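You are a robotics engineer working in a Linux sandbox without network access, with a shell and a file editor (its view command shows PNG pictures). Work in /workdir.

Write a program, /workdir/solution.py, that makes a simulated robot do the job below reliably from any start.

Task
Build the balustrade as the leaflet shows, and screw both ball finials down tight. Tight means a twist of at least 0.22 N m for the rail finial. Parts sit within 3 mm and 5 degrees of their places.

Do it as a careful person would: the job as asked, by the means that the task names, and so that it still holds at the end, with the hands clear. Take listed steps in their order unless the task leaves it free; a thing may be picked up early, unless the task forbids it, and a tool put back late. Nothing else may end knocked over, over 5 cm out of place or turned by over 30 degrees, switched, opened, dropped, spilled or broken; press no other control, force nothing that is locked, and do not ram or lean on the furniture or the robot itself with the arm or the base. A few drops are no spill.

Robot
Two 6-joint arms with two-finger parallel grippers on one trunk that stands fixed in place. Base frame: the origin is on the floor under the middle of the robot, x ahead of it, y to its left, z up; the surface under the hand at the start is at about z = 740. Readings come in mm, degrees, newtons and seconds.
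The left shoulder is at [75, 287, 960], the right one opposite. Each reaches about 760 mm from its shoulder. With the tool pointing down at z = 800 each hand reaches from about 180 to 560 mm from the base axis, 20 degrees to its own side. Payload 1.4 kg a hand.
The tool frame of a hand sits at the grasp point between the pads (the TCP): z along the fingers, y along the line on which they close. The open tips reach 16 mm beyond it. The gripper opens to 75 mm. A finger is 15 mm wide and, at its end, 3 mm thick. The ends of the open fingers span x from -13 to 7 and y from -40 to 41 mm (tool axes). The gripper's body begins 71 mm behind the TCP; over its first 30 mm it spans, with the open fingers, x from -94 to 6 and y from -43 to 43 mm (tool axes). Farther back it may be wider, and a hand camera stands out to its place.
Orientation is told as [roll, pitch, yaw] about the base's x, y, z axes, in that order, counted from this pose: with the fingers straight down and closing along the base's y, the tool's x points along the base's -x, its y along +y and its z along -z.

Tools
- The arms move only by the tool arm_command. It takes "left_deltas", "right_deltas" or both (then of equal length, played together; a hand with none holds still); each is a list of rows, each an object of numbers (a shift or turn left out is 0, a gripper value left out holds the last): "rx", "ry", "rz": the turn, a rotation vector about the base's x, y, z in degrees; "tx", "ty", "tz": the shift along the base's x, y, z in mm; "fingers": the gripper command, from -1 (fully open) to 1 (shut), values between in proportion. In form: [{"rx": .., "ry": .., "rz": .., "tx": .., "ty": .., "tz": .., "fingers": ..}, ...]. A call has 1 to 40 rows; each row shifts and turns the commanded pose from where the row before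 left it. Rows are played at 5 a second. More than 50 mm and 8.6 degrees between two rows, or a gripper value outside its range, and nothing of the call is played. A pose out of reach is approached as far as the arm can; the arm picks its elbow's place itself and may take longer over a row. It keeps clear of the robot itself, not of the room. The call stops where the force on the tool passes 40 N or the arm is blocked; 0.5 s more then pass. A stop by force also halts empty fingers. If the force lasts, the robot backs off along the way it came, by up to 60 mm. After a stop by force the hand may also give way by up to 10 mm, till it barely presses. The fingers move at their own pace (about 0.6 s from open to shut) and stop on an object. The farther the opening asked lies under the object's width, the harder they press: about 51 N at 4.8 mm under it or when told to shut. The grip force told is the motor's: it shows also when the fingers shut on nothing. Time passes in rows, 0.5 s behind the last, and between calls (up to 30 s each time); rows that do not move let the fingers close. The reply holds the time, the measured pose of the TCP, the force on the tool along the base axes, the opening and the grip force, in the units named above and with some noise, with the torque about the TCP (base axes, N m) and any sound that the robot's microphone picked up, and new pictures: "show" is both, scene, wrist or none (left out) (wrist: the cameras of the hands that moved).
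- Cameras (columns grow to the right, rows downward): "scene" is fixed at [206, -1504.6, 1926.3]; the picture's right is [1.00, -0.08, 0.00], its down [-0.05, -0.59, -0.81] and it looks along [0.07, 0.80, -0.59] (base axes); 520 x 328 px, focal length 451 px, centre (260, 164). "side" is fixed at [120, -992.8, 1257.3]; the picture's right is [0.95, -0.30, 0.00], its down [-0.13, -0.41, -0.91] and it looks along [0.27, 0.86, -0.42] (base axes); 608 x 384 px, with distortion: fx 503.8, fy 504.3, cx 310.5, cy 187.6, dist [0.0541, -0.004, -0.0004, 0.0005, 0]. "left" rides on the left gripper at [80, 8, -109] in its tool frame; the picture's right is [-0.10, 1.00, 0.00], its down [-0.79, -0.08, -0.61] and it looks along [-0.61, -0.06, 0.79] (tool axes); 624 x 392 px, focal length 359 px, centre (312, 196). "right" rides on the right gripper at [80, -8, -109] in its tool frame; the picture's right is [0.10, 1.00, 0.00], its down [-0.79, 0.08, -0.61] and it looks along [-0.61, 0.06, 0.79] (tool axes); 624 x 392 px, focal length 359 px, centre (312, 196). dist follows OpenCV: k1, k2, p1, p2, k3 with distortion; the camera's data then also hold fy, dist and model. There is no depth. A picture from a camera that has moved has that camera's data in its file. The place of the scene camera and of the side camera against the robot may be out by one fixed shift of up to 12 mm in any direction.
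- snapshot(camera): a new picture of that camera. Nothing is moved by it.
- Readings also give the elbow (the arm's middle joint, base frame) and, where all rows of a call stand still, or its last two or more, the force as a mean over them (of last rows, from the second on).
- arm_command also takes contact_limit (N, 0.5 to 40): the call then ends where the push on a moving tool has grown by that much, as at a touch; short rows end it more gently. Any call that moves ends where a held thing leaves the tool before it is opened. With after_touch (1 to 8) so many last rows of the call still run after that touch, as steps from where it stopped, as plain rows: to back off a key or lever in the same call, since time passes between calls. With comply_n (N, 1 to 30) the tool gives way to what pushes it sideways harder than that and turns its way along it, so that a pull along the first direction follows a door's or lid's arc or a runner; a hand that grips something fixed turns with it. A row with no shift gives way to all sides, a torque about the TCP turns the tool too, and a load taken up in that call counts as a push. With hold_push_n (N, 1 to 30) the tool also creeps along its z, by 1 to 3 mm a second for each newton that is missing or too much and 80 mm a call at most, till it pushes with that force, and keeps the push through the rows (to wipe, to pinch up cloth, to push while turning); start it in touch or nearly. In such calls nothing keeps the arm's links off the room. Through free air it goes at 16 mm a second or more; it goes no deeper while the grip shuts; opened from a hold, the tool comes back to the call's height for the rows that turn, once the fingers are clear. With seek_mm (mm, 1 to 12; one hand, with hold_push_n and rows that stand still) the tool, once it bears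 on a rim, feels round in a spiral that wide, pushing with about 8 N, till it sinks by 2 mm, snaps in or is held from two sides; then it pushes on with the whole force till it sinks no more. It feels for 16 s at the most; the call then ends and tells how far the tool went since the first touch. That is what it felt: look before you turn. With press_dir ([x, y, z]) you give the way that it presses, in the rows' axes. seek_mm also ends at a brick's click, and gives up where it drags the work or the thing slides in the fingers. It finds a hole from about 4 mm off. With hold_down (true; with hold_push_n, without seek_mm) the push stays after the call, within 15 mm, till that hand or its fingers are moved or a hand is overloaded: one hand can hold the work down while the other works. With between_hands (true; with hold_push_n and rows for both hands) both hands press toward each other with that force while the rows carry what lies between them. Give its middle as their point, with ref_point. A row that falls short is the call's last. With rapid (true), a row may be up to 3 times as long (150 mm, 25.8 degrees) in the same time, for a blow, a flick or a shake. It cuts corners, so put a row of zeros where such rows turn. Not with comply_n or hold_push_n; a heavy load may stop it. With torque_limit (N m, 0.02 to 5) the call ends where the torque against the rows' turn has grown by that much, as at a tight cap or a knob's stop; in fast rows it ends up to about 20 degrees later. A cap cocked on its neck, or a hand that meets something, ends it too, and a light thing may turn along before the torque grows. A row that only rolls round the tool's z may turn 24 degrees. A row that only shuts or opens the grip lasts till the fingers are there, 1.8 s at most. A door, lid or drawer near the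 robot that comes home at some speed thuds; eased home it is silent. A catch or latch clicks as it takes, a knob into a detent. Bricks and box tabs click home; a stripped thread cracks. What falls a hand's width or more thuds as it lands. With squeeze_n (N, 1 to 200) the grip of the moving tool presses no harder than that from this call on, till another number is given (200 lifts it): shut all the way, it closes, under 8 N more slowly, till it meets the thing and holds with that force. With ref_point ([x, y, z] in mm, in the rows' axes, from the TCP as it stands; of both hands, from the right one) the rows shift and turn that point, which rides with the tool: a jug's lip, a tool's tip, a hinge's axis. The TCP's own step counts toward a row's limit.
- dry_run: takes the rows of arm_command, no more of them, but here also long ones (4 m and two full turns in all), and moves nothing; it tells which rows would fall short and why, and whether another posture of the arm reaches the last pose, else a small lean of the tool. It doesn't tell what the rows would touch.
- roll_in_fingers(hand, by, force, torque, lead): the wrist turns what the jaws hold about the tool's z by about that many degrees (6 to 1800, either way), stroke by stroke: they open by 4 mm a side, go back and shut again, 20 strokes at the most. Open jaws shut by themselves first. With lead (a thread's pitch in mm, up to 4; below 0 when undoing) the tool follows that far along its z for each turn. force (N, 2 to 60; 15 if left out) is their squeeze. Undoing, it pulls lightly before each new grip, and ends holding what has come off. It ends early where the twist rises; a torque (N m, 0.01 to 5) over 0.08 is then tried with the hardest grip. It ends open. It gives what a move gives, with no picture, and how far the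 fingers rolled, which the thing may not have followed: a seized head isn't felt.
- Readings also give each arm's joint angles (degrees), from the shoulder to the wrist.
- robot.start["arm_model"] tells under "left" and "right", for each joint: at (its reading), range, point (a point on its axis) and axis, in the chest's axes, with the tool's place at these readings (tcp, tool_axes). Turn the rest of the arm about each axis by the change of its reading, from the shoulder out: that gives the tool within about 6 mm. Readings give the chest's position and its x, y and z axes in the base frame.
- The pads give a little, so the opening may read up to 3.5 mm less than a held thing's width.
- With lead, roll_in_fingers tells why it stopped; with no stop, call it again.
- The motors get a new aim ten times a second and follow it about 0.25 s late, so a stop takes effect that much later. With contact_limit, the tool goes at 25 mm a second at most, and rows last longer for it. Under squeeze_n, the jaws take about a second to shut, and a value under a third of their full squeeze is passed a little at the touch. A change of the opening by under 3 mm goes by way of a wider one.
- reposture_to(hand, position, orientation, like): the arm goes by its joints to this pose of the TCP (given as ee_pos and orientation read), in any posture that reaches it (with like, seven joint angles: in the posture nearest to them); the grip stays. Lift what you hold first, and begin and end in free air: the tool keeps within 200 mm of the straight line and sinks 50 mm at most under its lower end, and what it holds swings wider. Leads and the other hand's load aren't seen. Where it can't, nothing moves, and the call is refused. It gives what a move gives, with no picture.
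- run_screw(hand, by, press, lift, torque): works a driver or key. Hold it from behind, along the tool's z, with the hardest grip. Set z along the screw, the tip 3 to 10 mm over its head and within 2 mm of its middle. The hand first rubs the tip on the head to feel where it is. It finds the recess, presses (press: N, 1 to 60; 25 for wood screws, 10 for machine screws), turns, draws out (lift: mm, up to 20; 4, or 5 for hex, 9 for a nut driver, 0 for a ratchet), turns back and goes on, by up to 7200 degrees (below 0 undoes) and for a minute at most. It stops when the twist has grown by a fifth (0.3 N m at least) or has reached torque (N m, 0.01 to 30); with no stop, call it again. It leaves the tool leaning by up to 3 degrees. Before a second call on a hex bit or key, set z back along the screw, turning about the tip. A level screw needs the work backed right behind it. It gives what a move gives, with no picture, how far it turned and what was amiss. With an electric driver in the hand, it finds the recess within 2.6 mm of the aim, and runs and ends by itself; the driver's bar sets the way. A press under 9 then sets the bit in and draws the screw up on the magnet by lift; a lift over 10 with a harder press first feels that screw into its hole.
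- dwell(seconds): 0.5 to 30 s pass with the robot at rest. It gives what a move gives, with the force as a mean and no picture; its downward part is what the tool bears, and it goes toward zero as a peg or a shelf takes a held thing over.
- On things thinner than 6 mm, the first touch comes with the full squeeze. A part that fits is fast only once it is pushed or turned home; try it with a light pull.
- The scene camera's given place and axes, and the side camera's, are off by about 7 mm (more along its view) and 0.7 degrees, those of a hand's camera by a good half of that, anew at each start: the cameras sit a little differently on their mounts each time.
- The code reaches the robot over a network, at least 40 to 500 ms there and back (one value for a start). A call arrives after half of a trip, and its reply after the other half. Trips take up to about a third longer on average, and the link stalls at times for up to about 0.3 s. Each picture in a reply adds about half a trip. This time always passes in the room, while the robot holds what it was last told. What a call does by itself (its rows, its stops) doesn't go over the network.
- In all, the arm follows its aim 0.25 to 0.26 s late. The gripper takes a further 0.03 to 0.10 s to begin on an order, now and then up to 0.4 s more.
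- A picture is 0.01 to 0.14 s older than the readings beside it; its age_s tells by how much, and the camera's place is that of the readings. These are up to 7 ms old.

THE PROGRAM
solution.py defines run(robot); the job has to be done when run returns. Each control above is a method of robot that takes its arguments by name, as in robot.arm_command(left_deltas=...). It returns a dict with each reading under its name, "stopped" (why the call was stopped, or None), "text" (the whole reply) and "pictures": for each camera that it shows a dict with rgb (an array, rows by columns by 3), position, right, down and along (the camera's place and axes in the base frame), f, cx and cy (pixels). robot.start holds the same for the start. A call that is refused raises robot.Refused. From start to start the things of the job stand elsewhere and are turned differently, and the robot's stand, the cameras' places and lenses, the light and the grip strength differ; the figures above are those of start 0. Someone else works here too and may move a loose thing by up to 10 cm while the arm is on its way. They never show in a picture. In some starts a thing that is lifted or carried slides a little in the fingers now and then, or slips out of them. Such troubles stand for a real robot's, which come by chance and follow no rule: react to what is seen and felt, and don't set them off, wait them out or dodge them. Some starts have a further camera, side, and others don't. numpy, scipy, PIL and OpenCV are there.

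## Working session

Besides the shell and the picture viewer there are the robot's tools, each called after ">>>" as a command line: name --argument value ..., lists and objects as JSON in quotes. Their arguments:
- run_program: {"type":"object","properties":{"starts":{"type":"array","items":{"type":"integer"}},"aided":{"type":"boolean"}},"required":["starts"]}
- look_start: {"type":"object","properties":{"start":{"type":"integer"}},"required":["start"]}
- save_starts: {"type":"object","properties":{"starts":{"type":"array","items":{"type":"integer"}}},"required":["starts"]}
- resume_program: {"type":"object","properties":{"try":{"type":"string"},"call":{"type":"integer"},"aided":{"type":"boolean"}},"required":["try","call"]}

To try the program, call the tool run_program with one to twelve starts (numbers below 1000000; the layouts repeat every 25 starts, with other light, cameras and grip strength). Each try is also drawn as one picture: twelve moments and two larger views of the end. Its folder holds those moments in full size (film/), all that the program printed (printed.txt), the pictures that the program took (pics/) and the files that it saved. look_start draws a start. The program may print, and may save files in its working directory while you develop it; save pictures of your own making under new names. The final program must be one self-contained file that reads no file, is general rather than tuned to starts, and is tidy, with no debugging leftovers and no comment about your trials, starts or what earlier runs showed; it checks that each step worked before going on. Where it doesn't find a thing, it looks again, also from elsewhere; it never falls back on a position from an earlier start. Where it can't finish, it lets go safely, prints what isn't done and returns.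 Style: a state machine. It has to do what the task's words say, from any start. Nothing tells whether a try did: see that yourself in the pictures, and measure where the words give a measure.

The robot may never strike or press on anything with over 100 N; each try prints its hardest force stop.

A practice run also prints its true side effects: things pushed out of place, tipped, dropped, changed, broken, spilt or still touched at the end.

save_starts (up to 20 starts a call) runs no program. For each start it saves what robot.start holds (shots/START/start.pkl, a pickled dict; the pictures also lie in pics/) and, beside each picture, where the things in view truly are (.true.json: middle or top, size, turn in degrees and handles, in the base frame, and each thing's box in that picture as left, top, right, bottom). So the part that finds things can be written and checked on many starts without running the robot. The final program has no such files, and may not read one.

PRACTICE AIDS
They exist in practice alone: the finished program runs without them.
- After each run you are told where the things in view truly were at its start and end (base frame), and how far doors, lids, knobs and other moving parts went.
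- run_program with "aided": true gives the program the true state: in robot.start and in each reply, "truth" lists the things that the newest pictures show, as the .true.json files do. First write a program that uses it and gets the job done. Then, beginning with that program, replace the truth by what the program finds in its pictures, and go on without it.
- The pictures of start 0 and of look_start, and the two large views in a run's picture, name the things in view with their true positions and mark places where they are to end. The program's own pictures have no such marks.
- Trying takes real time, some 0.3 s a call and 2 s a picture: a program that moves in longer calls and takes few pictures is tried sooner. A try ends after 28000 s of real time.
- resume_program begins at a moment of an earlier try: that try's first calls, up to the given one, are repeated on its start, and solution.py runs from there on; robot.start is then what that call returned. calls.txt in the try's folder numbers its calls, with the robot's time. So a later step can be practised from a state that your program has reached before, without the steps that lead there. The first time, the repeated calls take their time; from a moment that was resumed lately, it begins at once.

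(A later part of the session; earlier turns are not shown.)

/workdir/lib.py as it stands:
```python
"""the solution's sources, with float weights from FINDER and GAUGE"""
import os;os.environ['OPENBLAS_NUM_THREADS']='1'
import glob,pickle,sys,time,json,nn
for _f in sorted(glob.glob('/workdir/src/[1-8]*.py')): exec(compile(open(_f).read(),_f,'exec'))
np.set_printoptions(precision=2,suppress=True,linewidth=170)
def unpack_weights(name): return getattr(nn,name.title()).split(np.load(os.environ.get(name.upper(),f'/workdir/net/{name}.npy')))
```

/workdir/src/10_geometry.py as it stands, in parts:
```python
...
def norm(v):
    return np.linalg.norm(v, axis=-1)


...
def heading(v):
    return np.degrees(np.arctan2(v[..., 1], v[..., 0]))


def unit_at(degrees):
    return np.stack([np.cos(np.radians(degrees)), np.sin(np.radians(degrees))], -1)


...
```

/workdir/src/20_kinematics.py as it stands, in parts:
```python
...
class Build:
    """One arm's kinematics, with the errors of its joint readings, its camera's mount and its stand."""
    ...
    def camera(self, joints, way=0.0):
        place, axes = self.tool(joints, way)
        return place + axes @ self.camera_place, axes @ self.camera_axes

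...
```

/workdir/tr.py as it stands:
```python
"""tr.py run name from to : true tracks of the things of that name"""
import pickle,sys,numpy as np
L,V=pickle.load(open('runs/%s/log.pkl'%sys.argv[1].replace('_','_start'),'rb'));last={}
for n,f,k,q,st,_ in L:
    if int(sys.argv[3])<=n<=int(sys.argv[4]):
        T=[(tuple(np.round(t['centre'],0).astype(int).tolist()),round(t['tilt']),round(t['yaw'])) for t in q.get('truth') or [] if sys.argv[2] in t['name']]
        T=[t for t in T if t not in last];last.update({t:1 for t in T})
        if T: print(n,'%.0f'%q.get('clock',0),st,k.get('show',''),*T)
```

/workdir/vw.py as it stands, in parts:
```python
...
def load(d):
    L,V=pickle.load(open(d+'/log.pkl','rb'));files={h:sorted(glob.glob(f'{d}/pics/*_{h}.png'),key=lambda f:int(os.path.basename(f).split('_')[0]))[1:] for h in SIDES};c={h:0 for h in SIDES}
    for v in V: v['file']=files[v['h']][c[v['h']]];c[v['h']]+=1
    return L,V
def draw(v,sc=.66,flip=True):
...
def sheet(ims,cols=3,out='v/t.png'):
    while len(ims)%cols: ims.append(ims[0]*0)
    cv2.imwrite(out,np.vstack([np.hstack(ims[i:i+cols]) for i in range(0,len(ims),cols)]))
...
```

```bash
cd /workdir && cat vw.py; cat label.py | head -90; cat lab2.py patch.py; sed -n 1,200p train.py
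```

```text
"""vw.py run_start first last [scale] [state]: pictures with sightings (green), marks (red) and truth (blue)"""
from lib import *
def load(d):
    L,V=pickle.load(open(d+'/log.pkl','rb'));files={h:sorted(glob.glob(f'{d}/pics/*_{h}.png'),key=lambda f:int(os.path.basename(f).split('_')[0]))[1:] for h in SIDES};c={h:0 for h in SIDES}
    for v in V: v['file']=files[v['h']][c[v['h']]];c[v['h']]+=1
    return L,V
def draw(v,sc=.66,flip=True):
    im=(255*(cv2.imread(v['file'])/255)**.7).astype('B')[::-1,::-1].copy();c,R=Build(SIDES[v['h']],v['E'][int(v['h']=='right')]).camera(v['j'],v['way']);im=cv2.resize(im,None,fx=sc,fy=sc,interpolation=cv2.INTER_AREA)
    P=lambda q:tuple(np.int32(np.clip((-q[:2]/q[2]*359.4+[312,196])*sc,-999,1999)))
    for k,ray,d,b,ax,se,q in v['S']: cv2.circle(im,P(ray),int(SPANS[k]/d*359*sc),(0,255,0));cv2.putText(im,'%s%d'%(k[:3],9.9*q),P(ray),0,.35,(0,255,0))
    for k,car,val,p,ax,cr,seen,sg in v['marks']:
        q=(p-c)@R
        if k!='base' and q[2]>20: cv2.drawMarker(im,P(q),(0,255,255) if car else (0,0,255),1,7)
    for t in v['truth'] or []:
        q=(t['centre']-c)@R
        if q[2]>20: cv2.circle(im,P(q),2,(255,80,0),-1)
    cv2.putText(im,'%s %d %s'%(v['file'].split('_start')[1].split('/')[0],v['call'],v['h']),(3,12),0,.4,(255,255,255));return im
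def sheet(ims,cols=3,out='v/t.png'):
    while len(ims)%cols: ims.append(ims[0]*0)
    cv2.imwrite(out,np.vstack([np.hstack(ims[i:i+cols]) for i in range(0,len(ims),cols)]))
if __name__=='__main__':
    ims=[]
    for a in sys.argv[1:]:
        r,lo,hi=a.split(':');L,V=load(glob.glob('runs/'+r.replace('_','_start'))[0]);ims+=[draw(v,float(os.environ.get('SC',.66))) for v in V if int(lo)<=v['call']<=int(hi)]
    sheet(ims,int(os.environ.get('COLS',3)))
from scene import *
CL='other table board rest holder leaflet base beam shaft cover sleeve cup bead urn collar finial tip stud shoulder hole eye'.split();CI={k:i for i,k in enumerate(CL)}
ANY=len(CL)   # some background class
yy,xx=np.mgrid[:196,:312];PIX=np.stack([2*xx+.5,2*yy+.5],-1);RAY=unit(np.concatenate([(PIX-C)/F,np.ones((196,312,1))],-1)).astype('f')
def hit_box(o,d,half):
    with np.errstate(all='ignore'):
        a,b=(-np.array(half)-o).astype('f')/d,(np.array(half)-o).astype('f')/d;lo,hi=np.minimum(a,b).max(-1),np.maximum(a,b).min(-1)
    return np.where((lo<hi)&(lo>0),lo,np.inf)
def hit_rev(o,d,prof):
    P=[(0,prof[0][1])]+list(prof)+[(0,prof[-1][1])];best=np.full(d.shape[:-1],np.inf);d=d.astype(float);dd=d[...,0]**2+d[...,1]**2;od=o[0]*d[...,0]+o[1]*d[...,1];oo=o[0]**2+o[1]**2
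    with np.errstate(all='ignore'):
      for (r0,z0),(r1,z1) in zip(P,P[1:]):
        if abs(z1-z0)<1e-6:
            t=(z0-o[2])/d[...,2];ok=(oo+2*t*od+t*t*dd<max(r0,r1)**2)&(t>0);best=np.where(ok&(t<best),t,best);continue
        k=(r1-r0)/(z1-z0);e=r0+k*(o[2]-z0);A=dd-(k*d[...,2])**2;B=od-e*k*d[...,2];q=np.sqrt(B*B-A*(oo-e*e))
        for t in((-B-q)/A,(-B+q)/A):
            z=o[2]+t*d[...,2];best=np.where((z>=z0)&(z<=z1)&(t>0)&(t<best),t,best)
    return best
class Canvas:
    def __init__(s,c,R): s.c,s.R=c,R;s.D=RAY@R.T.astype('f');s.z=np.full((196,312),np.inf);s.id=np.zeros((196,312),'B');s.T=[]
    def window(s,p,A,half):
        q=(p+(np.array([[i,j,k] for i in(-1,1) for j in(-1,1) for k in(-1,1)])*half)@A.T-s.c)@s.R
        if q[:,2].max()<5: return None
        if q[:,2].min()<5: return np.s_[:,:]
        u=(q[:,:2]/q[:,2:]*F+C)/2;lo=np.maximum(np.floor(u.min(0))-1,0).astype(int);hi=np.minimum(u.max(0)+2,[312,196]).astype(int)
        return np.s_[lo[1]:hi[1],lo[0]:hi[0]] if (hi>lo).all() else None
    def put(s,p,A,shape,label):
        rev=isinstance(shape,list);half=[max(r for r,z in shape)]*2+[max(abs(z) for r,z in shape)] if rev else shape;w=s.window(p,A,half)
        if w is None: return
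        o=(s.c-p)@A;d=s.D[w]@A.astype('f');t=hit_rev(o,d,shape) if rev else hit_box(o,d,shape);m=t<s.z[w]
        s.z[w][m]=t[m];s.id[w][m]=label(o+d[m]*t[m][:,None]) if callable(label) else label
    def mark(s,k,p,axis,w=1.,key=-1):
        s.T.append([CI[k],*((p-s.c)@s.R),*(axis@s.R),w,key,*p]);return 31+len(s.T)
def rim(k,half,b): return lambda q:np.where((abs(q[:,:2])>np.array(half[:2])-b).any(1),ANY,CI[k])
def fat(prof,g): return [(r+g,z) for r,z in prof]
def render(v,c,R,E,Fu,things):
    """things: dicts with kind, centre, axes (base, rail) or axis, weight, key"""
    cv=Canvas(c,R);b=Fu['bench'];B=about(2,b[2]);o=np.r_[b[:2],740.]
    with np.errstate(all='ignore'):
        t=(740-c[2])/cv.D[...,2];q=(c+cv.D*t[...,None]-o)@B
    cv.id[:]=np.where((t>0)&(q[...,0]>-215)&(q[...,0]<520)&(abs(q[...,1])<1100),ANY,0);cv.id[(t>0)&(q[...,0]>-150)&(q[...,0]<430)&(abs(q[...,1])<620)]=1
    for k,half,z,g in(('left',(149,114,7.5),747.5,1.5),('right',(149,114,7.5),747.5,1.5),('rest',(25,120,7.5),747.5,3),('holder',(18,85,12),767,1)):
        x=Fu[k];A=about(2,x[2]);p=np.r_[x[:2],z];cv.put(p-.1*UP,A,np.add(half,[g,g,0]),ANY);cv.put(p,A,np.add(half,[-g,-g,0]),CI.get(k,2));
        if k=='rest':
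            for y in(-90,90): cv.put(p+A@[0,y,11],A,(24,8,3.5),CI[k])
    x=Fu['leaflet'];A=about(2,x[2]);L=A@about(1,-61.5);p=np.r_[x[:2],740]+A@[-24,0,0]
    cv.put(p+L@[150,0,0],L,(168,228,1),lambda q:np.where((abs(q[:,0])>138)|(abs(q[:,1])>196),ANY,CI['leaflet']))
    if (c-p-L@[150,0,0])@L[:,2]<25 or abs((c-p)@A[:,1])>200: cv.put(p+A@[190,0,60],A,(90,228,60),ANY)
    by=lambda k:[t for t in things if t['kind']==k]
    ends=lambda t:[(t['centre']+82*s*t['axis'],s*t['axis']) for s in(-1,1)]
    for t in things:
        k,p,w,key=t['kind'],t['centre'],t.get('weight',1.),t['key']*10
        if k=='base':
            A=t['axes'];o=p-104.5*A[:,2];H=[]
            for n,x in enumerate((-60,0,60)):
                h=o+A@[x,0,40];H.append(CI['base'] if any(norm((e-h)[:2])<7 and e[2]<h[2]-1 for r in by('rod') for e,_ in ends(r)) else cv.mark('hole',h,A[:,0],w,key+n))
            cv.put(o+24*A[:,2],A,(158,27,16),lambda q:np.where((q[:,2]>15.9)&(abs(q[:,0])<80)&(np.hypot((q[:,0]+90)%60-30,q[:,1])<14),np.array(H)[np.clip(np.round(q[:,0]/60).astype(int)+1,0,2)],CI['base']))
            for n,x in enumerate((-125,125)):
                cv.put(o+A@[x,0,4],A,(32,65,4),CI['base']);s=o+A@[x,0,209];h=o+A@[x,0,167]
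                a=CI['shaft'] if any(norm(f['centre']-23*f['axis']-s+8*UP)<10 for f in by('finial')) else cv.mark('stud',s,A[:,2],w,key+3+n)
                e=CI['shaft'] if any(abs(r['centre'][2]-h[2]-9)<8 and norm(r['centre']-p)<90 for r in by('rail')) else cv.mark('shoulder',h,A[:,2],w,key+5+n)
                cv.put(o+A@[x,0,0],A,[(12,40),(12,165),(10,167),(4.8,167),(4.8,209)],lambda q:np.where(q[:,2]>180,a,np.where(q[:,2]>143,e,CI['shaft'])))
        elif k=='rail':
            A=t['axes'];H=[CI['beam'] if any(norm(f['centre']-p-A@[x,0,15])<8 for f in by('collar')) else cv.mark('eye',p+A@[x,0,9],-np.sign(x)*A[:,0],w,key+n) for n,x in enumerate((-125,125))]
            cv.put(p,A,(152,18,9),lambda q:np.where(abs(q[:,0])>102,np.where(q[:,0]<0,*H),CI['beam']))
        elif k=='rod':
            H=[]
            for n,(e,a) in enumerate(ends(t)):
                buried=(a[2]<-.9 and e[2]<779) or any(norm((e-r['centre'])@r['axes']*[0,1,1])<10 and norm(e-r['centre'])<80 for r in by('rail')) or any(norm(f['centre']-e)<PROF[f['kind']][-1][1]+1 for f in things if f['kind'] in('sleeve','cup','bead','urn'))
                H.append(CI['shaft'] if buried else cv.mark('tip',e,a,w,key+n))
            cv.put(p,upright_on(t['axis']),fat(PROF[k],.4),lambda q:np.where(q[:,2]>56,H[1],np.where(q[:,2]<-56,H[0],CI['shaft'])))
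        else: cv.put(p,upright_on(t['axis']),PROF[k],cv.mark(k,p,t['axis'],w,key))
    # things that may hide the scene: the robot's body, the other arm, the own hand
    maybe=np.zeros((196,312),'B');sure=maybe.copy();zz=np.minimum(cv.z,np.where(cv.D[...,2]<0,(740-c[2])/np.minimum(cv.D[...,2],-1e-4),1e4))
    maybe[hit_box(c-[-20,0,835],cv.D,(178,430,52))<zz]=1;sure[hit_box(c-[-20,0,830],cv.D,(145,400,12))<zz]=1;maybe[hit_box(c-[-40,0,400],cv.D,(150,150,430))<zz]=1
    a=v['h']=='left';O=Build(-SIDES[v['h']],E[int(a)]);ob=O.balls(v['oj'][None],v['ogap'])[0];pl=O.chain(v['oj'])[0];ob=np.vstack([ob]+[np.r_[pl[1]+s*(pl[2]-pl[1]),45] for s in np.linspace(-.3,1,8)])
    def hull(P,grow,out,depth):
        q=(P[:,:3]-c)@R;ok=q[:,2]>P[:,3]+5
        if not ok.any(): return
        q,r=q[ok],np.maximum(P[ok,3]+grow,.3);an=np.linspace(0,6.28,11)[:,None,None];u=(q[:,:2]/q[:,2:]*F+C+(r*norm(q)/q[:,2]**2*F)[:,None]*np.concatenate([np.cos(an),np.sin(an)],2)).reshape(-1,2)/2
        m=np.zeros((196,312),'B');cv2.fillConvexPoly(m,cv2.convexHull(np.clip(u,-3000,3000).astype('i')),1);out[(m>0)&(zz>(norm(q)-r).min()+depth)]=1
    nf=len(FINGER_BALLS)
    for P in[ob[:nf],ob[nf:2*nf],ob[2*nf:2*nf+20]]+[x[None] for x in ob[2*nf+20:]]: hull(P,7 if len(P)==1 else 3,maybe,0)
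    for x in ob: hull(x[None],-.35*x[3]-1,sure,2*x[3])
    Bd=Build(SIDES[v['h']],E[1-int(a)]);f=FINGER_BALLS+[0,v['gap']/2,0,0];T=lambda P:np.c_[(P[:,:3]-Bd.camera_place)@Bd.camera_axes@R.T+c,P[:,3]]
    for P in(f,f*[1,-1,1,1],PALM_BALLS[:20]): hull(T(P),3.5,maybe,0)
    for P in(f[5:],f[5:]*[1,-1,1,1],PALM_BALLS[:20]): hull(T(P),-4,sure,75)
    maybe|=sure;cv.id[sure>0]=0;cv.id[maybe>0]|=128
    return cv.id,np.array(cv.T,'f').reshape(-1,12)
def thing(t,key,axes):
"""lab2.py runs/NNN_startS ... : labels an aided run's pictures -> lab/NNN_startS.{ix,bin,pb,px.npy}, and lab/X.vw for evaluation"""
import label as LB,lib,pack
from lib import *
from scipy.optimize import least_squares
LB.Build,LB.FINGER_BALLS,LB.PALM_BALLS=Build,FINGER_BALLS,PALM_BALLS
def load(d):
    L,V=pickle.load(open(d+'/log.pkl','rb'));files={h:sorted(glob.glob(f'{d}/pics/*_{h}.png'),key=lambda f:int(os.path.basename(f).split('_')[0]))[1:] for h in SIDES};c={h:0 for h in SIDES}
    for v in V: v['file']=files[v['h']][c[v['h']]] if c[v['h']]<len(files[v['h']]) else None;c[v['h']]+=1
    for v in V: v['truth']=[t for t in v['truth'] or [] if t['name'] in LB.KIND]
    return L,[v for v in V if v['file'] and 'E' in v and v['truth']]
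def feats(t):
    k,p=t['kind'],t['centre']
    if k=='base': return [(n,p+t['axes']@(o-104.5*UP)) for n,o in BASE_FEATURES]
    if k=='rail': return [('eye',p+t['axes']@[s,0,9]) for s in(-125,125)]
    if k=='rod': return [('tip',p+82*s*t['axis']) for s in(-1,1)]
    return [(k,p)]
def things_of(V,n):
    an=glob.glob(f'lab/0*_start{n%25}.fix')[0];first=pickle.load(open(an,'rb'))['things'][0];state=[dict(t) for t in first];raw=[None]*len(state);out=[]
    for v in V:
        used=set();T=v['truth'];a=int(v['h']=='right')
        hands={h:(k,*(lambda p,A:(p+A@c,A@X))(*Build(SIDES[h],v['E'][int(h=='right')]).tool(v['j'] if h==v['h'] else v['oj']))) for h,(k,c,X) in v['held'].items()}
        for _,i,m in sorted([(norm(s['centre']-t['centre']),i,m) for i,s in enumerate(state) for m,t in enumerate(T) if s['kind']==LB.KIND[t['name']]]):
            if i in used or -1-m in used: continue
            used|={i,-1-m};t=T[m];s=state[i];key=(*t['centre'],t['tilt'],t['yaw'] if s['kind'] in('base','rail') else 0)
            if raw[i]==key or (norm(first[i]['centre']-t['centre'])<1.6 and s['kind'] not in('base','rail') and 'moved' not in s): raw[i]=key;continue
            raw[i]=key;o=LB.thing(t,s['key'],{});o['moved']=1;o['tilt']=t['tilt']
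            held=[x for x in hands.values() if x[0]==o['kind'] and norm(x[1]-o['centre'])<45]
            if o['kind']=='rail' and t['tilt']>1: o['unsure']=t['tilt']
            elif o['kind'] not in('base','rail') and 1<t['tilt']<179:
                o['unsure']=t['tilt'];z=held[0][2][:,2] if held else None
                if z is not None and SHAPES[o['kind']].reversible and (z[2]>0)!=(t['tilt']<90): z=-z
                if z is not None and abs(angle_between(z,UP)-t['tilt'])<8 and norm(z[:2])>.05: o['axis']=about(2,heading(z))@about(1,t['tilt'])@UP;del o['unsure'];o['weight']=.6
            state[i]=o
        th=[dict(s) for s in state]
        for i,s in enumerate(th):
            s['held']=next((h for h,x in hands.items() if x[0]==s['kind'] and norm(x[1]-s['centre'])<45),None);s['listed']=i in used
        for h,x in hands.items():
            if x[0]=='finial' and not any(s['held']==h for s in th) and not all(s['listed'] for s in th if s['kind']=='finial'):
                i=[i for i,s in enumerate(th) if s['kind']=='finial' and not s['listed']][0];state[i]['lost']=th[i]['lost']=1
        for i,s in enumerate(th):
            if s.get('lost') and not s['listed']:
                M=[m for m in v['marks'] if m[0]=='finial' and m[5]>.4 and all(norm(m[3]-u['centre'])>25 for u in th if u['kind']=='finial' and u['listed'])]
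                s['gone']=not M
                if M: m=max(M,key=lambda m:(bool(m[1]),m[5]));s.update(centre=m[3].copy(),axis=hands[m[1]][2][:,2] if m[1] else squared_up(m[4]),weight=.15,held=m[1])
        out.append([s for s in th if not s.get('gone')])
    return out
def matches(v,c,R,th,tol):
    Fs=[(k,p,t) for t in th for k,p in feats(t)];o=[]
    for k,ray,d,b,ax,se,q in v['S']:
        r=R@ray;cand=[(norm(np.cross(p-c,r)),p,t) for kk,p,t in Fs if kk==k and abs(np.log(norm(p-c)/d))<.2 and (p-c)@r>0]
        if cand and q>.5 and (m:=min(cand,key=lambda m:m[0]))[0]<tol: o.append((ray,m[1],np.hypot(.45,b*SPANS[k])*(3 if m[2]['held'] or 'unsure' in m[2] else 1),m[2],k,ax,b,se))
    return o
def process(d):
    n=int(d.split('start')[1]);L,V=load(d);Fu,_=LB.static_world(None,n);TH=things_of(V,n);last=max(i for i,v in enumerate(V) if v['state']=='SURVEY');poses=[]
    for i,v in enumerate(V):
        if i<last: v['E']=V[last]['E']
        poses.append(Build(SIDES[v['h']],v['E'][int(v['h']=='right')]).camera(v['j'],v['way']))
    G=np.zeros(6);move=lambda x,c,R,o:(turn(x[3:])@(c-o)+o+x[:3],turn(x[3:])@R);O=np.array([400,0,800.])
    for tol in(12,4):
        M=[(c,R@m[0],m[1],m[2]) for v,(c,R),th in zip(V,poses,TH) for m in matches(v,*move(G,c,R,O),th,tol)];c_,r_,p_,s_=map(np.array,zip(*M))
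        G=least_squares(lambda x:(np.cross(p_-((c_-O)@turn(x[3:]).T+O+x[:3]),r_@turn(x[3:]).T)/s_[:,None]).ravel(),G,loss='soft_l1').x
    out=[];vw=[];X=[];final=[];AZ=np.arange(0,360,3.);score={};ident=lambda t:(t['key'],*t['centre'],t['unsure'])
    for v,(c,R),th in zip(V,poses,TH):
        c,R=move(G,c,R,O);M=matches(v,c,R,th,5);x=np.zeros(6)
        if M:
            r_,p_,s_=(np.array([m[i] for m in M]) for i in range(3));x=least_squares(lambda x:np.r_[(np.cross(p_-c-x[:3],r_@(turn(x[3:])@R).T)/s_[:,None]).ravel(),x/[.6,.6,.5,.17,.17,.17]],x,loss='soft_l1').x;X.append(x)
        c,R=move(x,c,R,c);final.append((c,R,M))
        for t in th:
            if 'unsure' in t and t['kind'] in ROUND_KINDS and not t['held']:
                U=about(2,AZ)@about(1,t['unsure'])@UP
                for y in matches(v,c,R,[t],10):
                    d_=U@(R@y[5]);w=min(1,.04/y[6])**2;score[ident(t)]=score.get(ident(t),0)+w*(np.exp((abs(d_)-1)*8)+.3*y[7]*d_*(not SHAPES[t['kind']].reversible))
    for v,(c,R,M),th in zip(V,final,TH):
        vague=[]
        for t in th:
            if 'unsure' in t and ident(t) in score and not t['held'] and score[ident(t)].max()>1.2:
                t['axis']=about(2,AZ[score[ident(t)].argmax()])@about(1,t.pop('unsure'))@UP;t['weight']=.6
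        for t in th:
            if 'unsure' in t:
                tl=t['unsure'];best=None
                def with_(a): return dict(t,axes=t['axes']@about(1,-tl*2*a)) if t['kind']=='rail' else dict(t,axis=about(2,a)@about(1,tl)@UP)
                for a in((0,1) if t['kind']=='rail' else range(0,360,6)):
                    u=with_(a);m=matches(v,c,R,[u],12);sc=sum(1-norm(np.cross(y[1]-c,R@y[0]))/12+(0 if t['kind']=='rail' else abs(R@y[5]@u['axis'])+.05*(R@y[5]@u['axis'])) for y in m)
                    if m and(best is None or sc>best[0]): best=sc,u
                if best: t.update(best[1]);t['weight']=.4
                elif t['kind'] in ROUND_KINDS and min(tl,180-tl)<8: t['axis']=UP*(1 if tl<90 else -1);t['weight']=.6
                else: t['weight']=0.;vague+=[np.r_[(p-c)@R,40] for k,p in feats(t)]
        ids,T=LB.render(v,c,R,v['E'],Fu,th);by={t['key']:t for t in th};T[:,7]*=(1 if len(M)>1 else .6)
        base=[t for t in th if t['kind']=='base'][0];focus=np.array([(6 if by[k]['held'] else 2.5 if by[k].get('moved') and by[k]['kind']!='base' else 1) for k in (T[:,8]//10).astype(int)],float)
        out.append(dict(jpg=cv2.imencode('.jpg',cv2.imread(v['file']),[cv2.IMWRITE_JPEG_QUALITY,96,cv2.IMWRITE_JPEG_SAMPLING_FACTOR,cv2.IMWRITE_JPEG_SAMPLING_FACTOR_444])[1],ids=cv2.imencode('.png',ids)[1],T=T,area=np.bincount(ids.ravel(),minlength=128)[32:32+len(T)],up=R[2],focus=focus,vague=vague,loose=.01,
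            role=[('own' if by[k]['held']==v['h'] else 'helped' if by[k]['held'] else 'seated' if by[k]['kind']!='base' and by[k].get('moved') and norm((by[k]['centre']-base['centre'])@base['axes']*[0,1,0])<8 and norm(by[k]['centre']-base['centre'])<190 else 'moved' if by[k].get('moved') and by[k]['kind']!='base' else 'still') for k in (T[:,8]//10).astype(int)],call=v['call'],file=v['file']))
    print(d,len(V),'gauge',G.round(1),'per view',np.std(X,0).round(2),flush=True);pack.pack('lab/'+d.split('/')[1],out)
if __name__=='__main__':
    for d in sys.argv[1:]: process(d.rstrip('/'))
"""patch.py files.ix : cuts the gauge's patches; with HARD=1 the finder's false candidates serve as negatives"""
from nn import *
unit=lambda v:v/np.linalg.norm(v)
K=np.array([[F,0,C[0]],[0,F,C[1]],[0,0,1]])
def cut(im,ray,up,ang,n=112,half=25.5,nearest=False):
    z=unit(ray);x=unit(np.cross(-up+[1e-4,0,0],z));A=np.c_[x,np.cross(z,x),z];k=1 if nearest or ang*F<1.3*half else 2;s=ang/half/k;c=(n*k-1)/2;H=K@A@[[s,0,-c*s],[0,s,-c*s],[0,0,1]]
    if nearest: return cv2.warpPerspective(im,np.array([[.5,0,-.25],[0,.5,-.25],[0,0,1]])@H,(n,n),flags=cv2.WARP_INVERSE_MAP|cv2.INTER_NEAREST),A
    p=cv2.warpPerspective(im,H,(n*k,n*k),flags=cv2.WARP_INVERSE_MAP|cv2.INTER_LINEAR);return cv2.resize(p,(n,n),interpolation=cv2.INTER_AREA),A
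FULL=np.array([1]*9+[1.7,1.6,1.8,2.2,1.9,1.7,1.8,.8,.7,1.2,1.6,1.6])
if __name__=='__main__':
  if 'HARD' in os.environ: import lib;eye=lib.Eye()
  for f in sys.argv[1:]:
    D=Data([f]);r=np.random.default_rng(0);P=[];o=open(f[:-2]+'pb.tmp','wb')
    def put(p,kind,axis,weight,often,doubt,size,pic,row):
        b=cv2.imencode('.jpg',p[...,::-1],[cv2.IMWRITE_JPEG_QUALITY,95])[1].tobytes();P.append((kind,axis,weight,often,doubt,size,o.tell(),len(b),pic,row));o.write(b)
    for n,e in enumerate(D.I):
        im,ids=D.read(e);T=e['T'].astype(float);d=np.linalg.norm(T[:,1:4],axis=1);ang=SPAN[T[:,0].astype(int)]/d
        for k,t in enumerate(T):
            if t[3]<20 or (abs(t[1:3]/t[3]*F)>C+.2*ang[k]*F).any() or d[k]>900 or t[7]==0: continue
            m,A=cut(ids,t[1:4],e['up'],ang[k],32,12,True);sure,maybe=[(m==32+k+b).sum()/144/FULL[int(t[0])] for b in(0,128)]
            if t[0]>18: el=abs(t[1:4]@e['up'])/d[k];sure,maybe=np.array([sure,maybe])/max(el,.25)*((m[14:18,14:18]&127)==32+k).any()
            if sure+.6*maybe<.3: continue
            put(cut(im,t[1:4],e['up'],ang[k])[0],t[0],t[4:7]@A,t[7],min(1,280/d[k])**1.5*(3 if odd(t,e['up']) else 1)*(e['focus'][k] if 'focus' in e else 1),.3*(sure<.2),ang[k]*F,n,k)
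        cand=[(unit(np.r_[r.uniform(-1,1,2)*C,F]),np.exp(r.uniform(2.2,4))/F,.3)]
        yy,xx=np.nonzero((ids>=6)&(ids<9))
        if len(yy): i=r.integers(len(yy));cand.append((unit(np.r_[2*xx[i]-C[0],2*yy[i]-C[1],F]),np.exp(r.uniform(2.2,4))/F,.6))
        if 'HARD' in os.environ: cand+=[(ray,a,1.5) for ray,a in eye.candidates(lib.View(None,im,F,None,None))]
        for ray,a,often in cand:
            off=np.linalg.norm(T[:,1:4]/d[:,None]-ray,axis=1)
            if ((off<1.05*np.maximum(ang,a))).any() or any(np.linalg.norm(unit(g[:3])-ray)<g[3]/np.linalg.norm(g[:3]) for g in e.get('vague',[])): continue
            put(cut(im,ray,e['up'],a)[0],0,(0,0,1),0,often,e.get('loose',0),a*F,n,-1)
    o.close();os.replace(f[:-2]+'pb.tmp',f[:-2]+'pb');np.save(f[:-2]+'px.npy',np.array(P,PATCH));os.close(D.I[0]['fd'])
"""train.py Finder|Gauge out minutes lr [from] ; env DATA (globs), BOOST (dict), PROCS, QUANT (step as share of a layer's spread)"""
from nn import *
import multiprocessing as mp,collections
N=globals()[sys.argv[1]];out,mins,lr=sys.argv[2],float(sys.argv[3]),float(sys.argv[4]);Q=float(os.environ.get('QUANT',0));SIZE=N.size();split=N.split
D=N.data(sorted(f[:-3] for g in os.environ.get('DATA','lab/*.ix').split() for f in glob.glob(g)));print(len(D.I),'items',SIZE,'weights',flush=True)
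sh=np.frombuffer(mp.RawArray('f',4*SIZE),f4).reshape(4,SIZE);V,M,S,EMA=sh;steps=mp.RawValue('i',0);lock=mp.Lock()
if len(sys.argv)>5: V[:]=np.load(sys.argv[5])
else: N.init(V)
EMA[:]=V;t0=time.time()
def ortho(A):
    T=A.shape[0]<A.shape[1];A=(A.T if T else A)/(np.linalg.norm(A)+1e-12)
    for _ in range(5): B=A.T@A;A=3.4445*A+A@(-4.775*B+2.0315*B@B)
    return A.T if T else A
def quantised(v):
    v=v.copy()
    for k,(w,b) in split(v).items(): s=w.std()*Q*(.15 if k in('stem','out') else .5 if len(w)==1 else 1);w[:]=np.round(w/s)*s
    return v
def work(n):
    os.nice(10);r=np.random.default_rng([n,int(t0)]);W=V.copy();net=N(W);st=collections.defaultdict(lambda:np.zeros(2));last=time.time();U=np.zeros(SIZE,f4);gn=None
    while (t:=(time.time()-t0)/60/mins)<1:
        W[:]=quantised(V) if Q else V;net.refresh();net.g[:]=0;net.batch(D,r,t,st);g=net.g;a=float(np.linalg.norm(g));gn=gn or a
        if not np.isfinite(a): continue
        g/=max(a/1.5,gn);gn=.98*gn+.02*min(a,3*gn)
        with lock:
            steps.value+=1;k=steps.value;M[:]=.9*M+.1*g;S[:]=.99*S+.01*g*g
        rate=lr*min(k/100,(1-t)+.005);U[:]=.9*M+.1*g;A=split(U/(np.sqrt(S/(1-.99**k))+1e-9));P=split(V)
        for key,(w,b) in split(U).items():
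            b[:]=.5*A[key][1]
            if key=='out': w[:]=.25*A[key][0]
            else: w[:]=ortho(w.reshape(-1,w.shape[2])).reshape(w.shape)*(.2*max(w.shape[0]*w.shape[1],w.shape[2])**.5)+.04*P[key][0]
        with lock: V[:]-=rate*U;EMA[:]+=.01*(V-EMA)
        if n==0 and time.time()-last>max(59,mins*4-2):
            last=time.time();print('%.0f min step %d'%(t*mins,k),*('%s %.4f'%(a,b[0]/b[1]) for a,b in st.items()),flush=True);st.clear();np.save(out,V if Q else EMA)
ps=[mp.get_context('fork').Process(target=work,args=(n,)) for n in range(int(os.environ.get('PROCS',2)))]
[p.start() for p in ps];[p.join() for p in ps];np.save(out,V if Q else EMA);print('done',steps.value)
```

```bash
cd /workdir && python3 - <<'E'
from vw import *
L,V=load('runs/026_start333')
ims=[]
for v in V:
    if v['call']<300: continue
    c,R=Build(SIDES[v['h']],v['E'][int(v['h']=='right')]).camera(v['j'],v['way']);q=(np.array([345,547,746])-c)@R
    if q[2]>0 and (abs(q[:2]/q[2]*359)<[290,180]).all():
        print(v['call'],v['state'],int(norm(q)),[(np.round(m[3]).tolist(),round(m[5],1),m[6]) for m in v['marks'] if m[0]=='tip' and m[3][1]>440]);ims.append(draw(v,.8))
sheet(ims[:6],2)
E
```

```text
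361 FIT 792 [([282.0, 598.0, 746.0], 0.5, False), ([398.0, 482.0, 746.0], 0.5, False)]
372 CHOOSE 186 [([282.0, 598.0, 746.0], 0.5, False), ([398.0, 482.0, 746.0], 0.5, False)]
374 CHOOSE 181 [([282.0, 598.0, 746.0], 0.5, False), ([398.0, 482.0, 746.0], 0.5, False)]
376 SEARCH 281 [([282.0, 598.0, 746.0], -0.5, False), ([400.0, 485.0, 746.0], np.float32(0.1), True)]
378 SEARCH 258 [([282.0, 598.0, 746.0], -0.5, False), ([400.0, 485.0, 746.0], np.float32(0.1), False)]
380 SEARCH 258 [([282.0, 598.0, 746.0], -0.5, False), ([400.0, 485.0, 746.0], np.float32(0.1), False)]
382 SEARCH 270 [([282.0, 598.0, 746.0], -0.5, False), ([400.0, 485.0, 746.0], np.float32(0.1), False)]
384 SEARCH 300 [([400.0, 485.0, 746.0], np.float32(0.1), False)]
386 SEARCH 274 []
405 SET_DOWN 207 []
413 CHOOSE 356 []
415 PICK 446 []
484 CHOOSE 378 []
496 SEARCH 353 []
502 SEARCH 292 []
504 SEARCH 292 []
508 SEARCH 273 []
520 SEARCH 301 []
528 SEARCH 304 []
534 SEARCH 305 []
584 SEARCH 352 []
590 SEARCH 310 []
638 SEARCH 357 []
```

View /workdir/v/t.png

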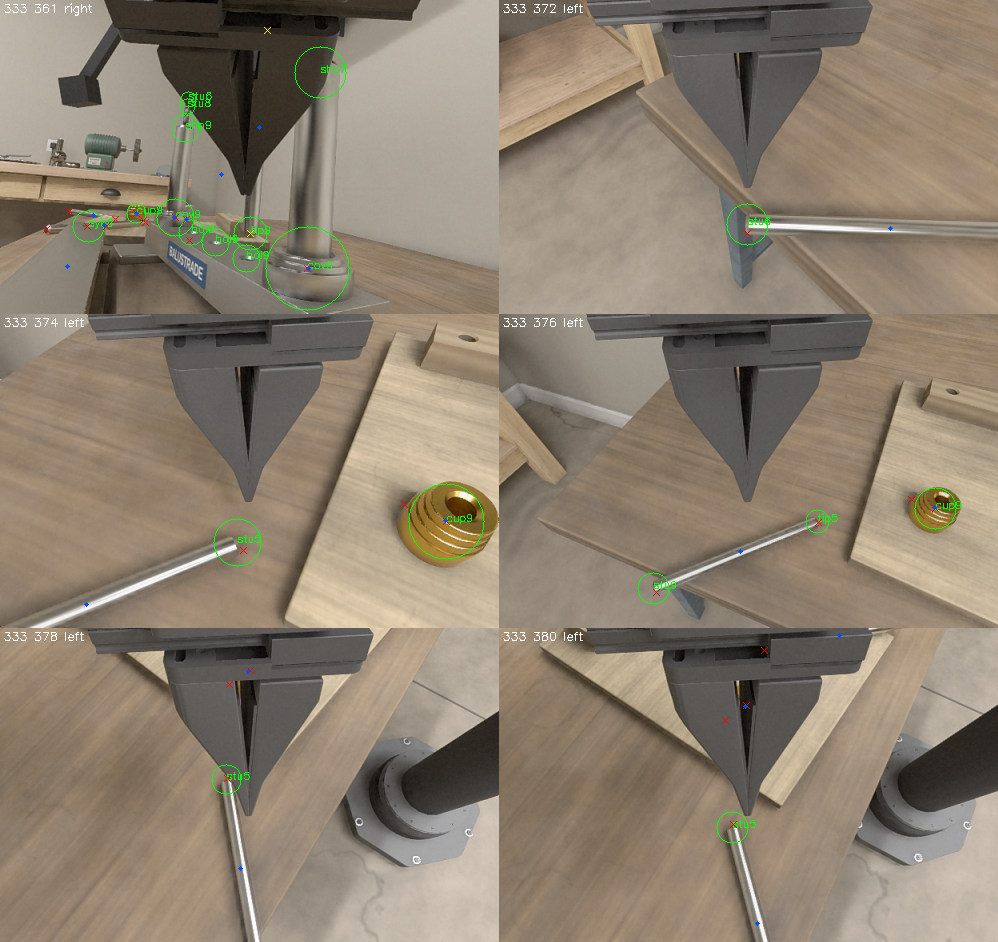

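```bash
cd /workdir && python3 - <<'E'
from lib import *
for d in sorted(glob.glob('runs/02[0-6]_start*')):
    try: L,V=pickle.load(open(d+'/log.pkl','rb'))
    except Exception: continue
    seen=set();n=0
    for v in V:
        for t in v['truth'] or []:
            if 'plain' in t['name'] and 60<t['tilt']<120 and t['centre'][2]<775 and t['centre'][2]>700:
                n+=1;M=[m[3] for m in v.get('marks',[]) if m[0]=='tip' and abs(norm(m[3]-t['centre'])-82)<8];k=tuple(np.round(np.array(t['centre'])/10))
                if len(M)==2 and k not in seen: seen.add(k);print(d[5:],np.round(t['centre']),t['tilt'],t['yaw'],round(heading(M[1]-M[0])%180),t.get('size'))
    if n: print(d,n)
E
sed -n '/^class Patches/,/^class Gauge/p;/^def odd/,+3p' nn.py; sed -n '/^class Gauge/,$p' nn.py; sed -n '/^def thing/,$p' label.py | head -12
```

```text
runs/021_start178 90
runs/021_start181 19
026_start333 [401. 258. 761.] 90 135.0 45 [12.0, 12.0, 164.0]
026_start333 [343. 545. 746.] 90 45.0 135 [12.0, 12.0, 164.0]
026_start333 [ 343. -101.  746.] 90 45.0 135 [12.0, 12.0, 164.0]
runs/026_start333 157
026_start346 [386. 482. 761.] 90 46.0 137 [12.0, 12.0, 164.0]
runs/026_start346 44
026_start358 [401. 258. 761.] 90 136.0 45 [12.0, 12.0, 164.0]
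runs/026_start358 41
026_start371 [379. 476. 761.] 90 44.0 135 [12.0, 12.0, 164.0]
026_start371 [387. 484. 761.] 90 44.0 131 [12.0, 12.0, 164.0]
runs/026_start371 39
def odd(t,up): return t[0]<17 and abs(t[4:7]@up-(1 if t[0]<16 else np.sign(t[4:7]@up)))>.03
class Data:
    def __init__(s,files):
        s.I=[];inst=[];w=[]
class Patches:
    def __init__(s,names):
        P=[np.load(n+'.px.npy') for n in names];s.fd=np.concatenate([np.full(len(p),os.open(n+'.pb',os.O_RDONLY)) for n,p in zip(names,P)]);w=np.concatenate([p['often']*boosts(n) for n,p in zip(names,P)]).astype(float);s.I=np.concatenate(P)
        k=s.I['kind'];tot=np.bincount(k,w);w/=np.sqrt(tot[k]);w[k==0]*=.2*w[k>0].sum()/w[k==0].sum();s.cw=np.cumsum(w)/w.sum()
    def read(s,i): return cv2.imdecode(np.frombuffer(os.pread(s.fd[i],s.I['n'][i],s.I['at'][i]),'B'),cv2.IMREAD_COLOR_RGB)
    def crops(s,r,n):
        I=np.searchsorted(s.cw,r.random(n));P=s.I[I];far=r.random(n)<.4;off=r.normal(size=(n,2))*np.where(far,.24,.06)[:,None];ls=np.clip(r.normal(size=n)*np.where(far,.2,.05),-.4,.5);X=[]
        a=np.where(r.random(n)<.3,r.uniform(-np.pi,np.pi,n),r.normal(0,.12,n));Q=np.stack([np.cos(a),-np.sin(a),np.sin(a),np.cos(a)],1).reshape(n,2,2);Q[:,:,0]*=r.choice([-1,1],n)[:,None]
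        for i,q,o,l in zip(I,Q,off,ls):
            A=q.T*1.5*np.exp(-l);im=cv2.warpAffine(s.read(i),np.c_[A,55.5-A@(23.5+17*o)],(48,48),flags=cv2.WARP_INVERSE_MAP|cv2.INTER_LINEAR,borderMode=cv2.BORDER_REFLECT)
            if r.random()<.12:
                c=r.normal(size=2);c=23.5+c/np.linalg.norm(c)*r.uniform(8,26);d=c-23.5;d=d/np.linalg.norm(d)*60;t=d[::-1]*[1,-1];cv2.fillConvexPoly(im,(8*np.array([c,c+d*r.uniform(0,1)+t,c+d*2,c+d*r.uniform(0,1)-t])).astype('i'),(r.uniform(15,55)*np.array([1.08,1,.92])*(r.random()<.75)).tolist(),cv2.LINE_AA,3)
            X.append(spoil(im,r))
        v=P['axis'].copy();v[:,:2]=(Q@v[:,:2,None])[...,0];return encode(np.vstack(X),2).reshape(n,24,24,6),P,off,ls,v
class Gauge(Net):
class Gauge(Net):
    SH={'stem':(9,6,32),'a':(9,32,32),'down1':(1,128,48),'b1':(9,48,48),'b2':(9,48,48),'down2':(1,192,64),'c1':(9,64,64),'c2':(9,64,64),'down3':(1,256,48),'gather':(1,432,128),'d1':(1,128,128),'d2':(1,128,128),'out':(1,128,32)}
    def forward(s,x):
        b=s.res('b',s.conv('down1',s2d(s.conv('a',s.conv('stem',x,relu=False)))));c=s.res('c',s.conv('down2',s2d(b),relu=False))
        return s.conv('out',s.res('d',s.conv('gather',s2d(s.conv('down3',s2d(c)),3),relu=False)),relu=False)[:,0,0]
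    def backward(s,g):
        c=s.bres('c',d2s(s.back('down3',d2s(s.back('gather',s.bres('d',s.back('out',g[:,None,None]))),3))));b=s.bres('b',d2s(s.back('down2',c)));s.back('stem',s.back('a',d2s(s.back('down1',b))),False)
    data=Patches
    def batch(s,D,r,t,st):
        for _ in range(4+int(6*t)):
            X,P,off,ls,v=D.crops(r,16);o=s.forward(X);n=np.arange(16);k=np.maximum(P['kind']-8,0);z=o[:,:13];p=np.exp(z-z.max(1,keepdims=True));p/=p.sum(1,keepdims=True)
            S=np.zeros_like(p);S[:,0]=P['doubt'];S[n,k]=1;S[k==0,7]=P['doubt'][k==0];q=(p+1e-9)*S;u=q.sum(1);q/=u[:,None];G=np.zeros_like(o);G[:,:13]=.8*(p-.998*q-.002/13);w=(k>0)*q[n,k]*P['weight']
            e=o[:,13:15]*.2-off;m=np.sqrt((e*e).sum(1)+.012**2);sg=.05*np.exp(np.clip(o[:,15],-2,3));G[:,13:15]=e/m[:,None]*.8*np.clip(.04/sg,.1,1.5)[:,None]**.5;G[:,15]=.12*np.clip(2-m/sg*1.5,-6,2)
            G[:,16]=.35*np.clip((o[:,16]*.2-ls)/.02,-1,1);G[:,13:17]*=w[:,None];w=(k>0)*q[n,k]
            a=o[:,17:23]*.5-v[:,IJ[0]]*v[:,IJ[1]];an=np.linalg.norm(a,axis=1);G[:,17:23]=.9*a/np.hypot(an,.04)[:,None]*w[:,None]
            a=o[:,23:26]*.5-v;G[:,23:26]=.5*a/np.sqrt((a*a).sum(1,keepdims=True)+.2)*(w*np.isin(P['kind'],(10,12,14,19),invert=True))[:,None]
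            s.backward(G);w=w*(P['doubt']==0);W=w.sum();st['ce']+=-np.log(u).sum(),16;st['hit']+=w@(p.argmax(1)==k),W;st['off']+=w@np.linalg.norm(e,axis=1),W;st['scale']+=w@abs(o[:,16]*.2-ls),W;st['axis']+=w@an,W
def thing(t,key,axes):
    k=KIND[t['name']];p=np.array(t['centre'],float);o=dict(kind=k,centre=p,key=key)
    if k=='base': o['axes']=about(2,t['yaw']);p[2]=844.5
    elif k=='rail':
        A=about(2,t['yaw']);o['axes']=A@about(1,t['tilt']*axes.get('rail',1)) if t['tilt']>1 else A
    elif t['tilt']<3 or t['tilt']>177:
        o['axis']=UP*(1 if t['tilt']<3 else -1);h=PROF[k][-1][1]
        for z in(740,755):
            if abs(p[2]-h-z)<.7: p[2]=z+h
    else:
        a=axes.get(tuple(t['centre']),0)
        if abs(t['tilt']-90)<2: a=t['yaw']-90
```

```bash
cd /workdir && for s in 346 371; do echo == $s; cut -c1-220 runs/026_start$s/dev.txt | grep -v '^[0-9/]* SEARCH$' | grep -v 'PLACE_BASE' | head -22; done;  python3 tr.py 026_371 plain 150 330 | cut -c1-150 | head -40
```

```text
== 346
414/160 PICK rod L50 [560. 416. 837.] t0 REST e [ 0.6  0.5 -0.3] gap 10.9
422/164 SET_DOWN Trouble: the left arm was held up: stopped in row 1 (left hand): the held thing left the tool; the commanded pose is now the measured one.
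490/200 PICK cover L50 [507. 318. 764.] t0  e [ 0.4  1.6 -0.2] gap 48.2
515/211 FIT x-125 drop60 load [ 1.6 -0.  10.9] e [-2.9  1.9  0.4] seen [0] entry true [-0.5 -1.1] z182 t0 rel true [1.  1.7] z104 t0
519/213 CHECK look True 48.5 t0 true [0.9 0.7] z49 t0 Step 2: the cover is in place.
551/226 PICK cover L25 [629. 450. 749.] t0 REST e [ 2.2  0.3 -0.2] gap 48.5
566/230 SET_DOWN Trouble: the left arm was held up: stopped in row 18 (left hand): the held thing left the tool; the commanded pose is now the measured one.
607/253 PICK cover L-35 [477. 353. 764.] t0  e [ 0.   0.6 -0.1] gap 47.9
629/265 FIT x125 drop30 load [ 2.   0.  11.6] e [0.2 0.3 1.3] seen [0] entry true [ 1.1 -1.1] z183 t1 rel true [0.3 0.1] z81 t1
634/267 CHECK look True 48.7 t0 true [ 0.1 -0.9] z49 t0 Step 2: the cover is in place.
654/276 PICK rod L50 [560. 356. 837.] t0  e [-0.  -0.6  0.2] gap 10.9
683/288 FIT x0 drop0 load [33.4  0.1 31.6] e [0.7 1.2 0.5] seen [-1, 0] entry true [0.2 1. ] z126 t0 rel true [0. 0.] z97 t0
687/290 CHECK look True 96.0 t0 true [0. 0.] z97 t0 Step 3: the rod is in place.
705/294 PICK rod L-60 [385. 490. 742.] t61 REST Trouble: the rod is gone.
727/305 PICK rod L-65 [387. 488. 755.] t75 REST Trouble: the rod has been moved.
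756/321 PICK rod L50 [560. 475. 837.] t0  e [0.1 0.6 0.1] gap 10.9
785/332 FIT x-60 drop0 load [33.5 -0.  29.5] e [-2.   0.3  0.1] seen [-1, 0] entry  rel true [1.  0.3] z97 t1
788/334 CHECK look True 97.4 t0 true [-0.   0.5] z97 t0 Step 3: the rod is in place.
825/352 PICK rod L75 [386. 483. 762.] t89  e [0.8 1.9 0.8] gap 10.9
855/363 FIT x60 drop0 load [44.7 -0.  23.2] e [-1.5  0.8 -0.5] seen [-1, 0] entry  rel true [ 1.  -0.7] z97 t179
859/365 CHECK look True 96.6 t0 true [ 0.  -0.5] z97 t180 Step 3: the rod is in place.
884/376 PICK cup L25 [468. 582. 755.] t0  e [-0.8  2.1 -0.5] gap 36.3
== 371
440/163 PICK rod L50 [561. 416. 837.] t0 REST e [ 1.4  0.1 -0.4] gap 10.8
495/184 SET_DOWN load [36.3  0.4 36.1] e [-0.6  1.8 -2.7] seen [-1, 'no'] rel 
528/196 PICK cover L25 [630. 451. 749.] t0 REST e [ 2.8  2.3 -0.5] gap 48.3
544/203 SET_DOWN load [ 4.2 -0.  11.9] e [0.6 1.7 0.2] seen [0] rel 
573/217 PICK cover L10 [397. 493. 770.] t21 REST e [ 0.5  2.4 -1.6] gap 48.0
584/223 SET_DOWN load [ 3.1  0.  10.6] e [ 0.3  1.3 -0. ] seen [0] rel 
607/234 PICK cover L55 [339. 340. 764.] t0  e [ 1.9  0.6 -0.2] gap 48.3
631/246 FIT x-125 drop15 load [ 2.1  0.1 11.5] e [ 1.1 -0.   0.1] seen [0] entry true [-0.  -0.8] z184 t1 rel true [-1.  -0.8] z64 t1
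635/248 CHECK look True 49.3 t0 true [-0.  -0.8] z49 t0 Step 2: the cover is in place.
672/264 PICK cover L50 [512. 397. 764.] t0  e [1.  2.5 0.1] gap 48.3
691/274 FIT x125 drop60 load [ 3.3 -0.1 10.4] e [-0.4 -0.4 -0.5] seen [0] entry true [0.  0.8] z183 t0 rel true [0.  0.8] z108 t0
695/276 CHECK look True 48.9 t0 true [0.  0.8] z49 t0 Step 2: the cover is in place.
713/284 PICK rod L50 [562. 356. 837.] t0  e [ 2.6 -0.2 -0.4] gap 10.8
745/296 FIT x0 drop0 load [31.8  0.  30. ] e [ 0.3  0.5 -0.3] seen [-1, 0] entry true [0. 0.] z128 t0 rel true [0. 0.] z97 t0
748/298 CHECK look True 96.2 t0 true [0. 0.] z97 t0 Step 3: the rod is in place.
762/304 PICK rod L50 [395. 496. 749.] t80  Trouble: the rod is gone.
787/316 PICK rod L70 [393. 496. 742.] t68 REST Trouble: the rod has been moved.
810/325 PICK rod L-60 [388. 491. 739.] t57 REST Trouble: the rod is gone.
852/348 PICK rod L75 [387. 485. 763.] t89  e [2.7 1.9 1.8] gap 10.8
885/359 FIT x-60 drop0 load [46.  -0.  22.8] e [-2.6  0.2 -0.6] seen [-1, 0] entry  rel true [-0. -2.] z97 t179
890/361 CHECK look True 96.6 t0 true [-0. -1.] z97 t180 Step 3: the rod is in place.
912/370 PICK rod L50 [562. 476. 837.] t0  e [ 1.5  1.5 -0.3] gap 10.8
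150 402 PLACE_BASE  ((560, 475, 837), 0, -90) ((560, 415, 837), 0, -90) ((560, 355, 837), 0, -90)
162 438 PICK  ((560, 416, 837), 0, -90)
163 440 PICK  ((558, 414, 877), 1, -90)
164 446 SET_DOWN  ((380, 473, 805), 90, 44)
165 447 SET_DOWN wrist ((381, 474, 805), 90, 45)
166 456 SET_DOWN  ((380, 473, 805), 90, 45)
170 463 SET_DOWN  ((380, 473, 804), 90, 45)
171 464 SET_DOWN wrist ((379, 473, 804), 90, 45)
180 488 SET_DOWN  ((380, 474, 781), 91, 45)
181 491 SET_DOWN  ((379, 477, 782), 92, 46)
182 492 SET_DOWN  ((379, 477, 774), 92, 46)
183 494 SET_DOWN  ((379, 476, 761), 90, 44)
199 537 SET_DOWN  ((381, 478, 761), 90, 44)
200 540 SET_DOWN  ((384, 482, 761), 90, 44)
201 542 SET_DOWN  ((387, 484, 761), 90, 44)
283 712 PICK  ((559, 356, 837), 1, -90)
284 714 PICK  ((558, 356, 878), 0, -90)
285 716 FIT  ((517, 114, 879), 1, -119)
286 717 FIT wrist ((517, 114, 880), 1, -119)
287 724 FIT  ((516, 114, 880), 1, -119)
288 725 FIT wrist ((516, 113, 880), 1, -119)
290 734 FIT  ((522, 115, 868), 0, -119)
291 736 FIT  ((520, 115, 867), 1, -119)
292 739 FIT  ((520, 116, 868), 0, -119)
293 741 FIT  ((520, 116, 853), 0, -118)
294 742 FIT  ((520, 116, 837), 0, -118)
```

```bash
cd /workdir && python3 - <<'E'
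from vw import *
L,V=load('runs/026_start339')
ims=[];last=None
for v in V:
    if 'marks' not in v: continue
    M=[(np.round(m[3]).astype(int).tolist(),round(float(m[5]),1),m[6],m[7].round().astype(int).tolist()) for m in v['marks'] if m[0]=='eye']
    if any(m[2] for m in M) or 390<v['call']<412: print(v['call'],v['state'],M)
    if 390<v['call']<412: ims.append(draw(v,.8))
print([297,128,758]+125*np.r_[unit_at(-46),0],[297,128,758]-125*np.r_[unit_at(-46),0])
sheet(ims[:6],2)
E
```

```text
8 SURVEY [([209, 218, 755], 1.1, True, [4, 3, 7]), ([382, 39, 761], 1.1, True, [3, 4, 6])]
10 SURVEY [([210, 219, 758], 2.1, True, [2, 2, 3]), ([382, 36, 757], 2.1, True, [2, 2, 3])]
14 SURVEY [([211, 219, 758], 3.0, True, [1, 2, 2]), ([383, 38, 758], 3.0, True, [2, 1, 2])]
18 SURVEY [([211, 220, 759], 3.0, True, [1, 1, 1]), ([383, 38, 759], 3.0, False, [2, 1, 2])]
20 SURVEY [([211, 220, 758], 3.0, True, [1, 1, 1]), ([383, 38, 758], 3.0, False, [2, 1, 2])]
29 SURVEY [([211, 220, 758], 3.0, False, [1, 1, 1]), ([383, 38, 758], 3.0, True, [1, 1, 1])]
33 SURVEY [([211, 220, 758], 3.0, False, [1, 1, 1]), ([383, 38, 758], 3.0, True, [1, 1, 1])]
104 FIT [([211, 220, 758], 3.0, True, [1, 1, 1]), ([383, 38, 758], 3.0, False, [1, 1, 1])]
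167 CHOOSE [([211, 219, 758], 3.0, True, [1, 1, 1]), ([383, 38, 758], 3.0, True, [1, 1, 1])]
200 FIT [([211, 219, 758], 3.0, False, [1, 1, 1]), ([383, 38, 758], 3.0, True, [1, 1, 1])]
226 FIT [([211, 219, 758], 3.0, True, [1, 1, 1]), ([383, 38, 758], 3.0, False, [1, 1, 1])]
249 FIT [([211, 219, 758], 3.0, True, [1, 1, 1]), ([383, 38, 758], 3.0, False, [1, 1, 1])]
390 CHECK [([212, 219, 758], 3.0, True, [1, 1, 1]), ([384, 38, 758], 3.0, False, [1, 1, 1])]
392 CHOOSE [([212, 219, 758], 3.0, False, [1, 1, 1]), ([384, 38, 758], 3.0, True, [1, 1, 1])]
394 CHOOSE [([212, 219, 758], 3.0, True, [1, 1, 1]), ([384, 38, 758], 3.0, False, [1, 1, 1])]
397 PICK [([212, 219, 759], 3.0, False, [1, 1, 1]), ([384, 38, 759], 3.0, True, [1, 1, 1])]
404 SET_DOWN [([397, -355, 824], 1.0, False, [1, 1, 2]), ([398, -605, 822], 2.0, True, [1, 1, 1])]
405 SET_DOWN [([397, -351, 823], 1.0, False, [5, 1, 11]), ([398, -601, 824], 3.0, True, [5, 1, 3])]
406 SET_DOWN [([397, -348, 822], 1.0, False, [5, 2, 16]), ([398, -598, 825], 3.0, True, [5, 1, 3])]
407 SET_DOWN [([397, -346, 821], 1.0, False, [6, 2, 20]), ([398, -596, 826], 3.0, True, [6, 1, 3])]
502 SEARCH [([400, -355, 773], -0.5, False, [2, 2, 2]), ([400, -605, 773], -0.5, False, [2, 2, 2]), ([379, -319, 741], 0.5, True, [8, 15, 23])]
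[383.83  38.08 758.  ] [210.17 217.92 758.  ]
```

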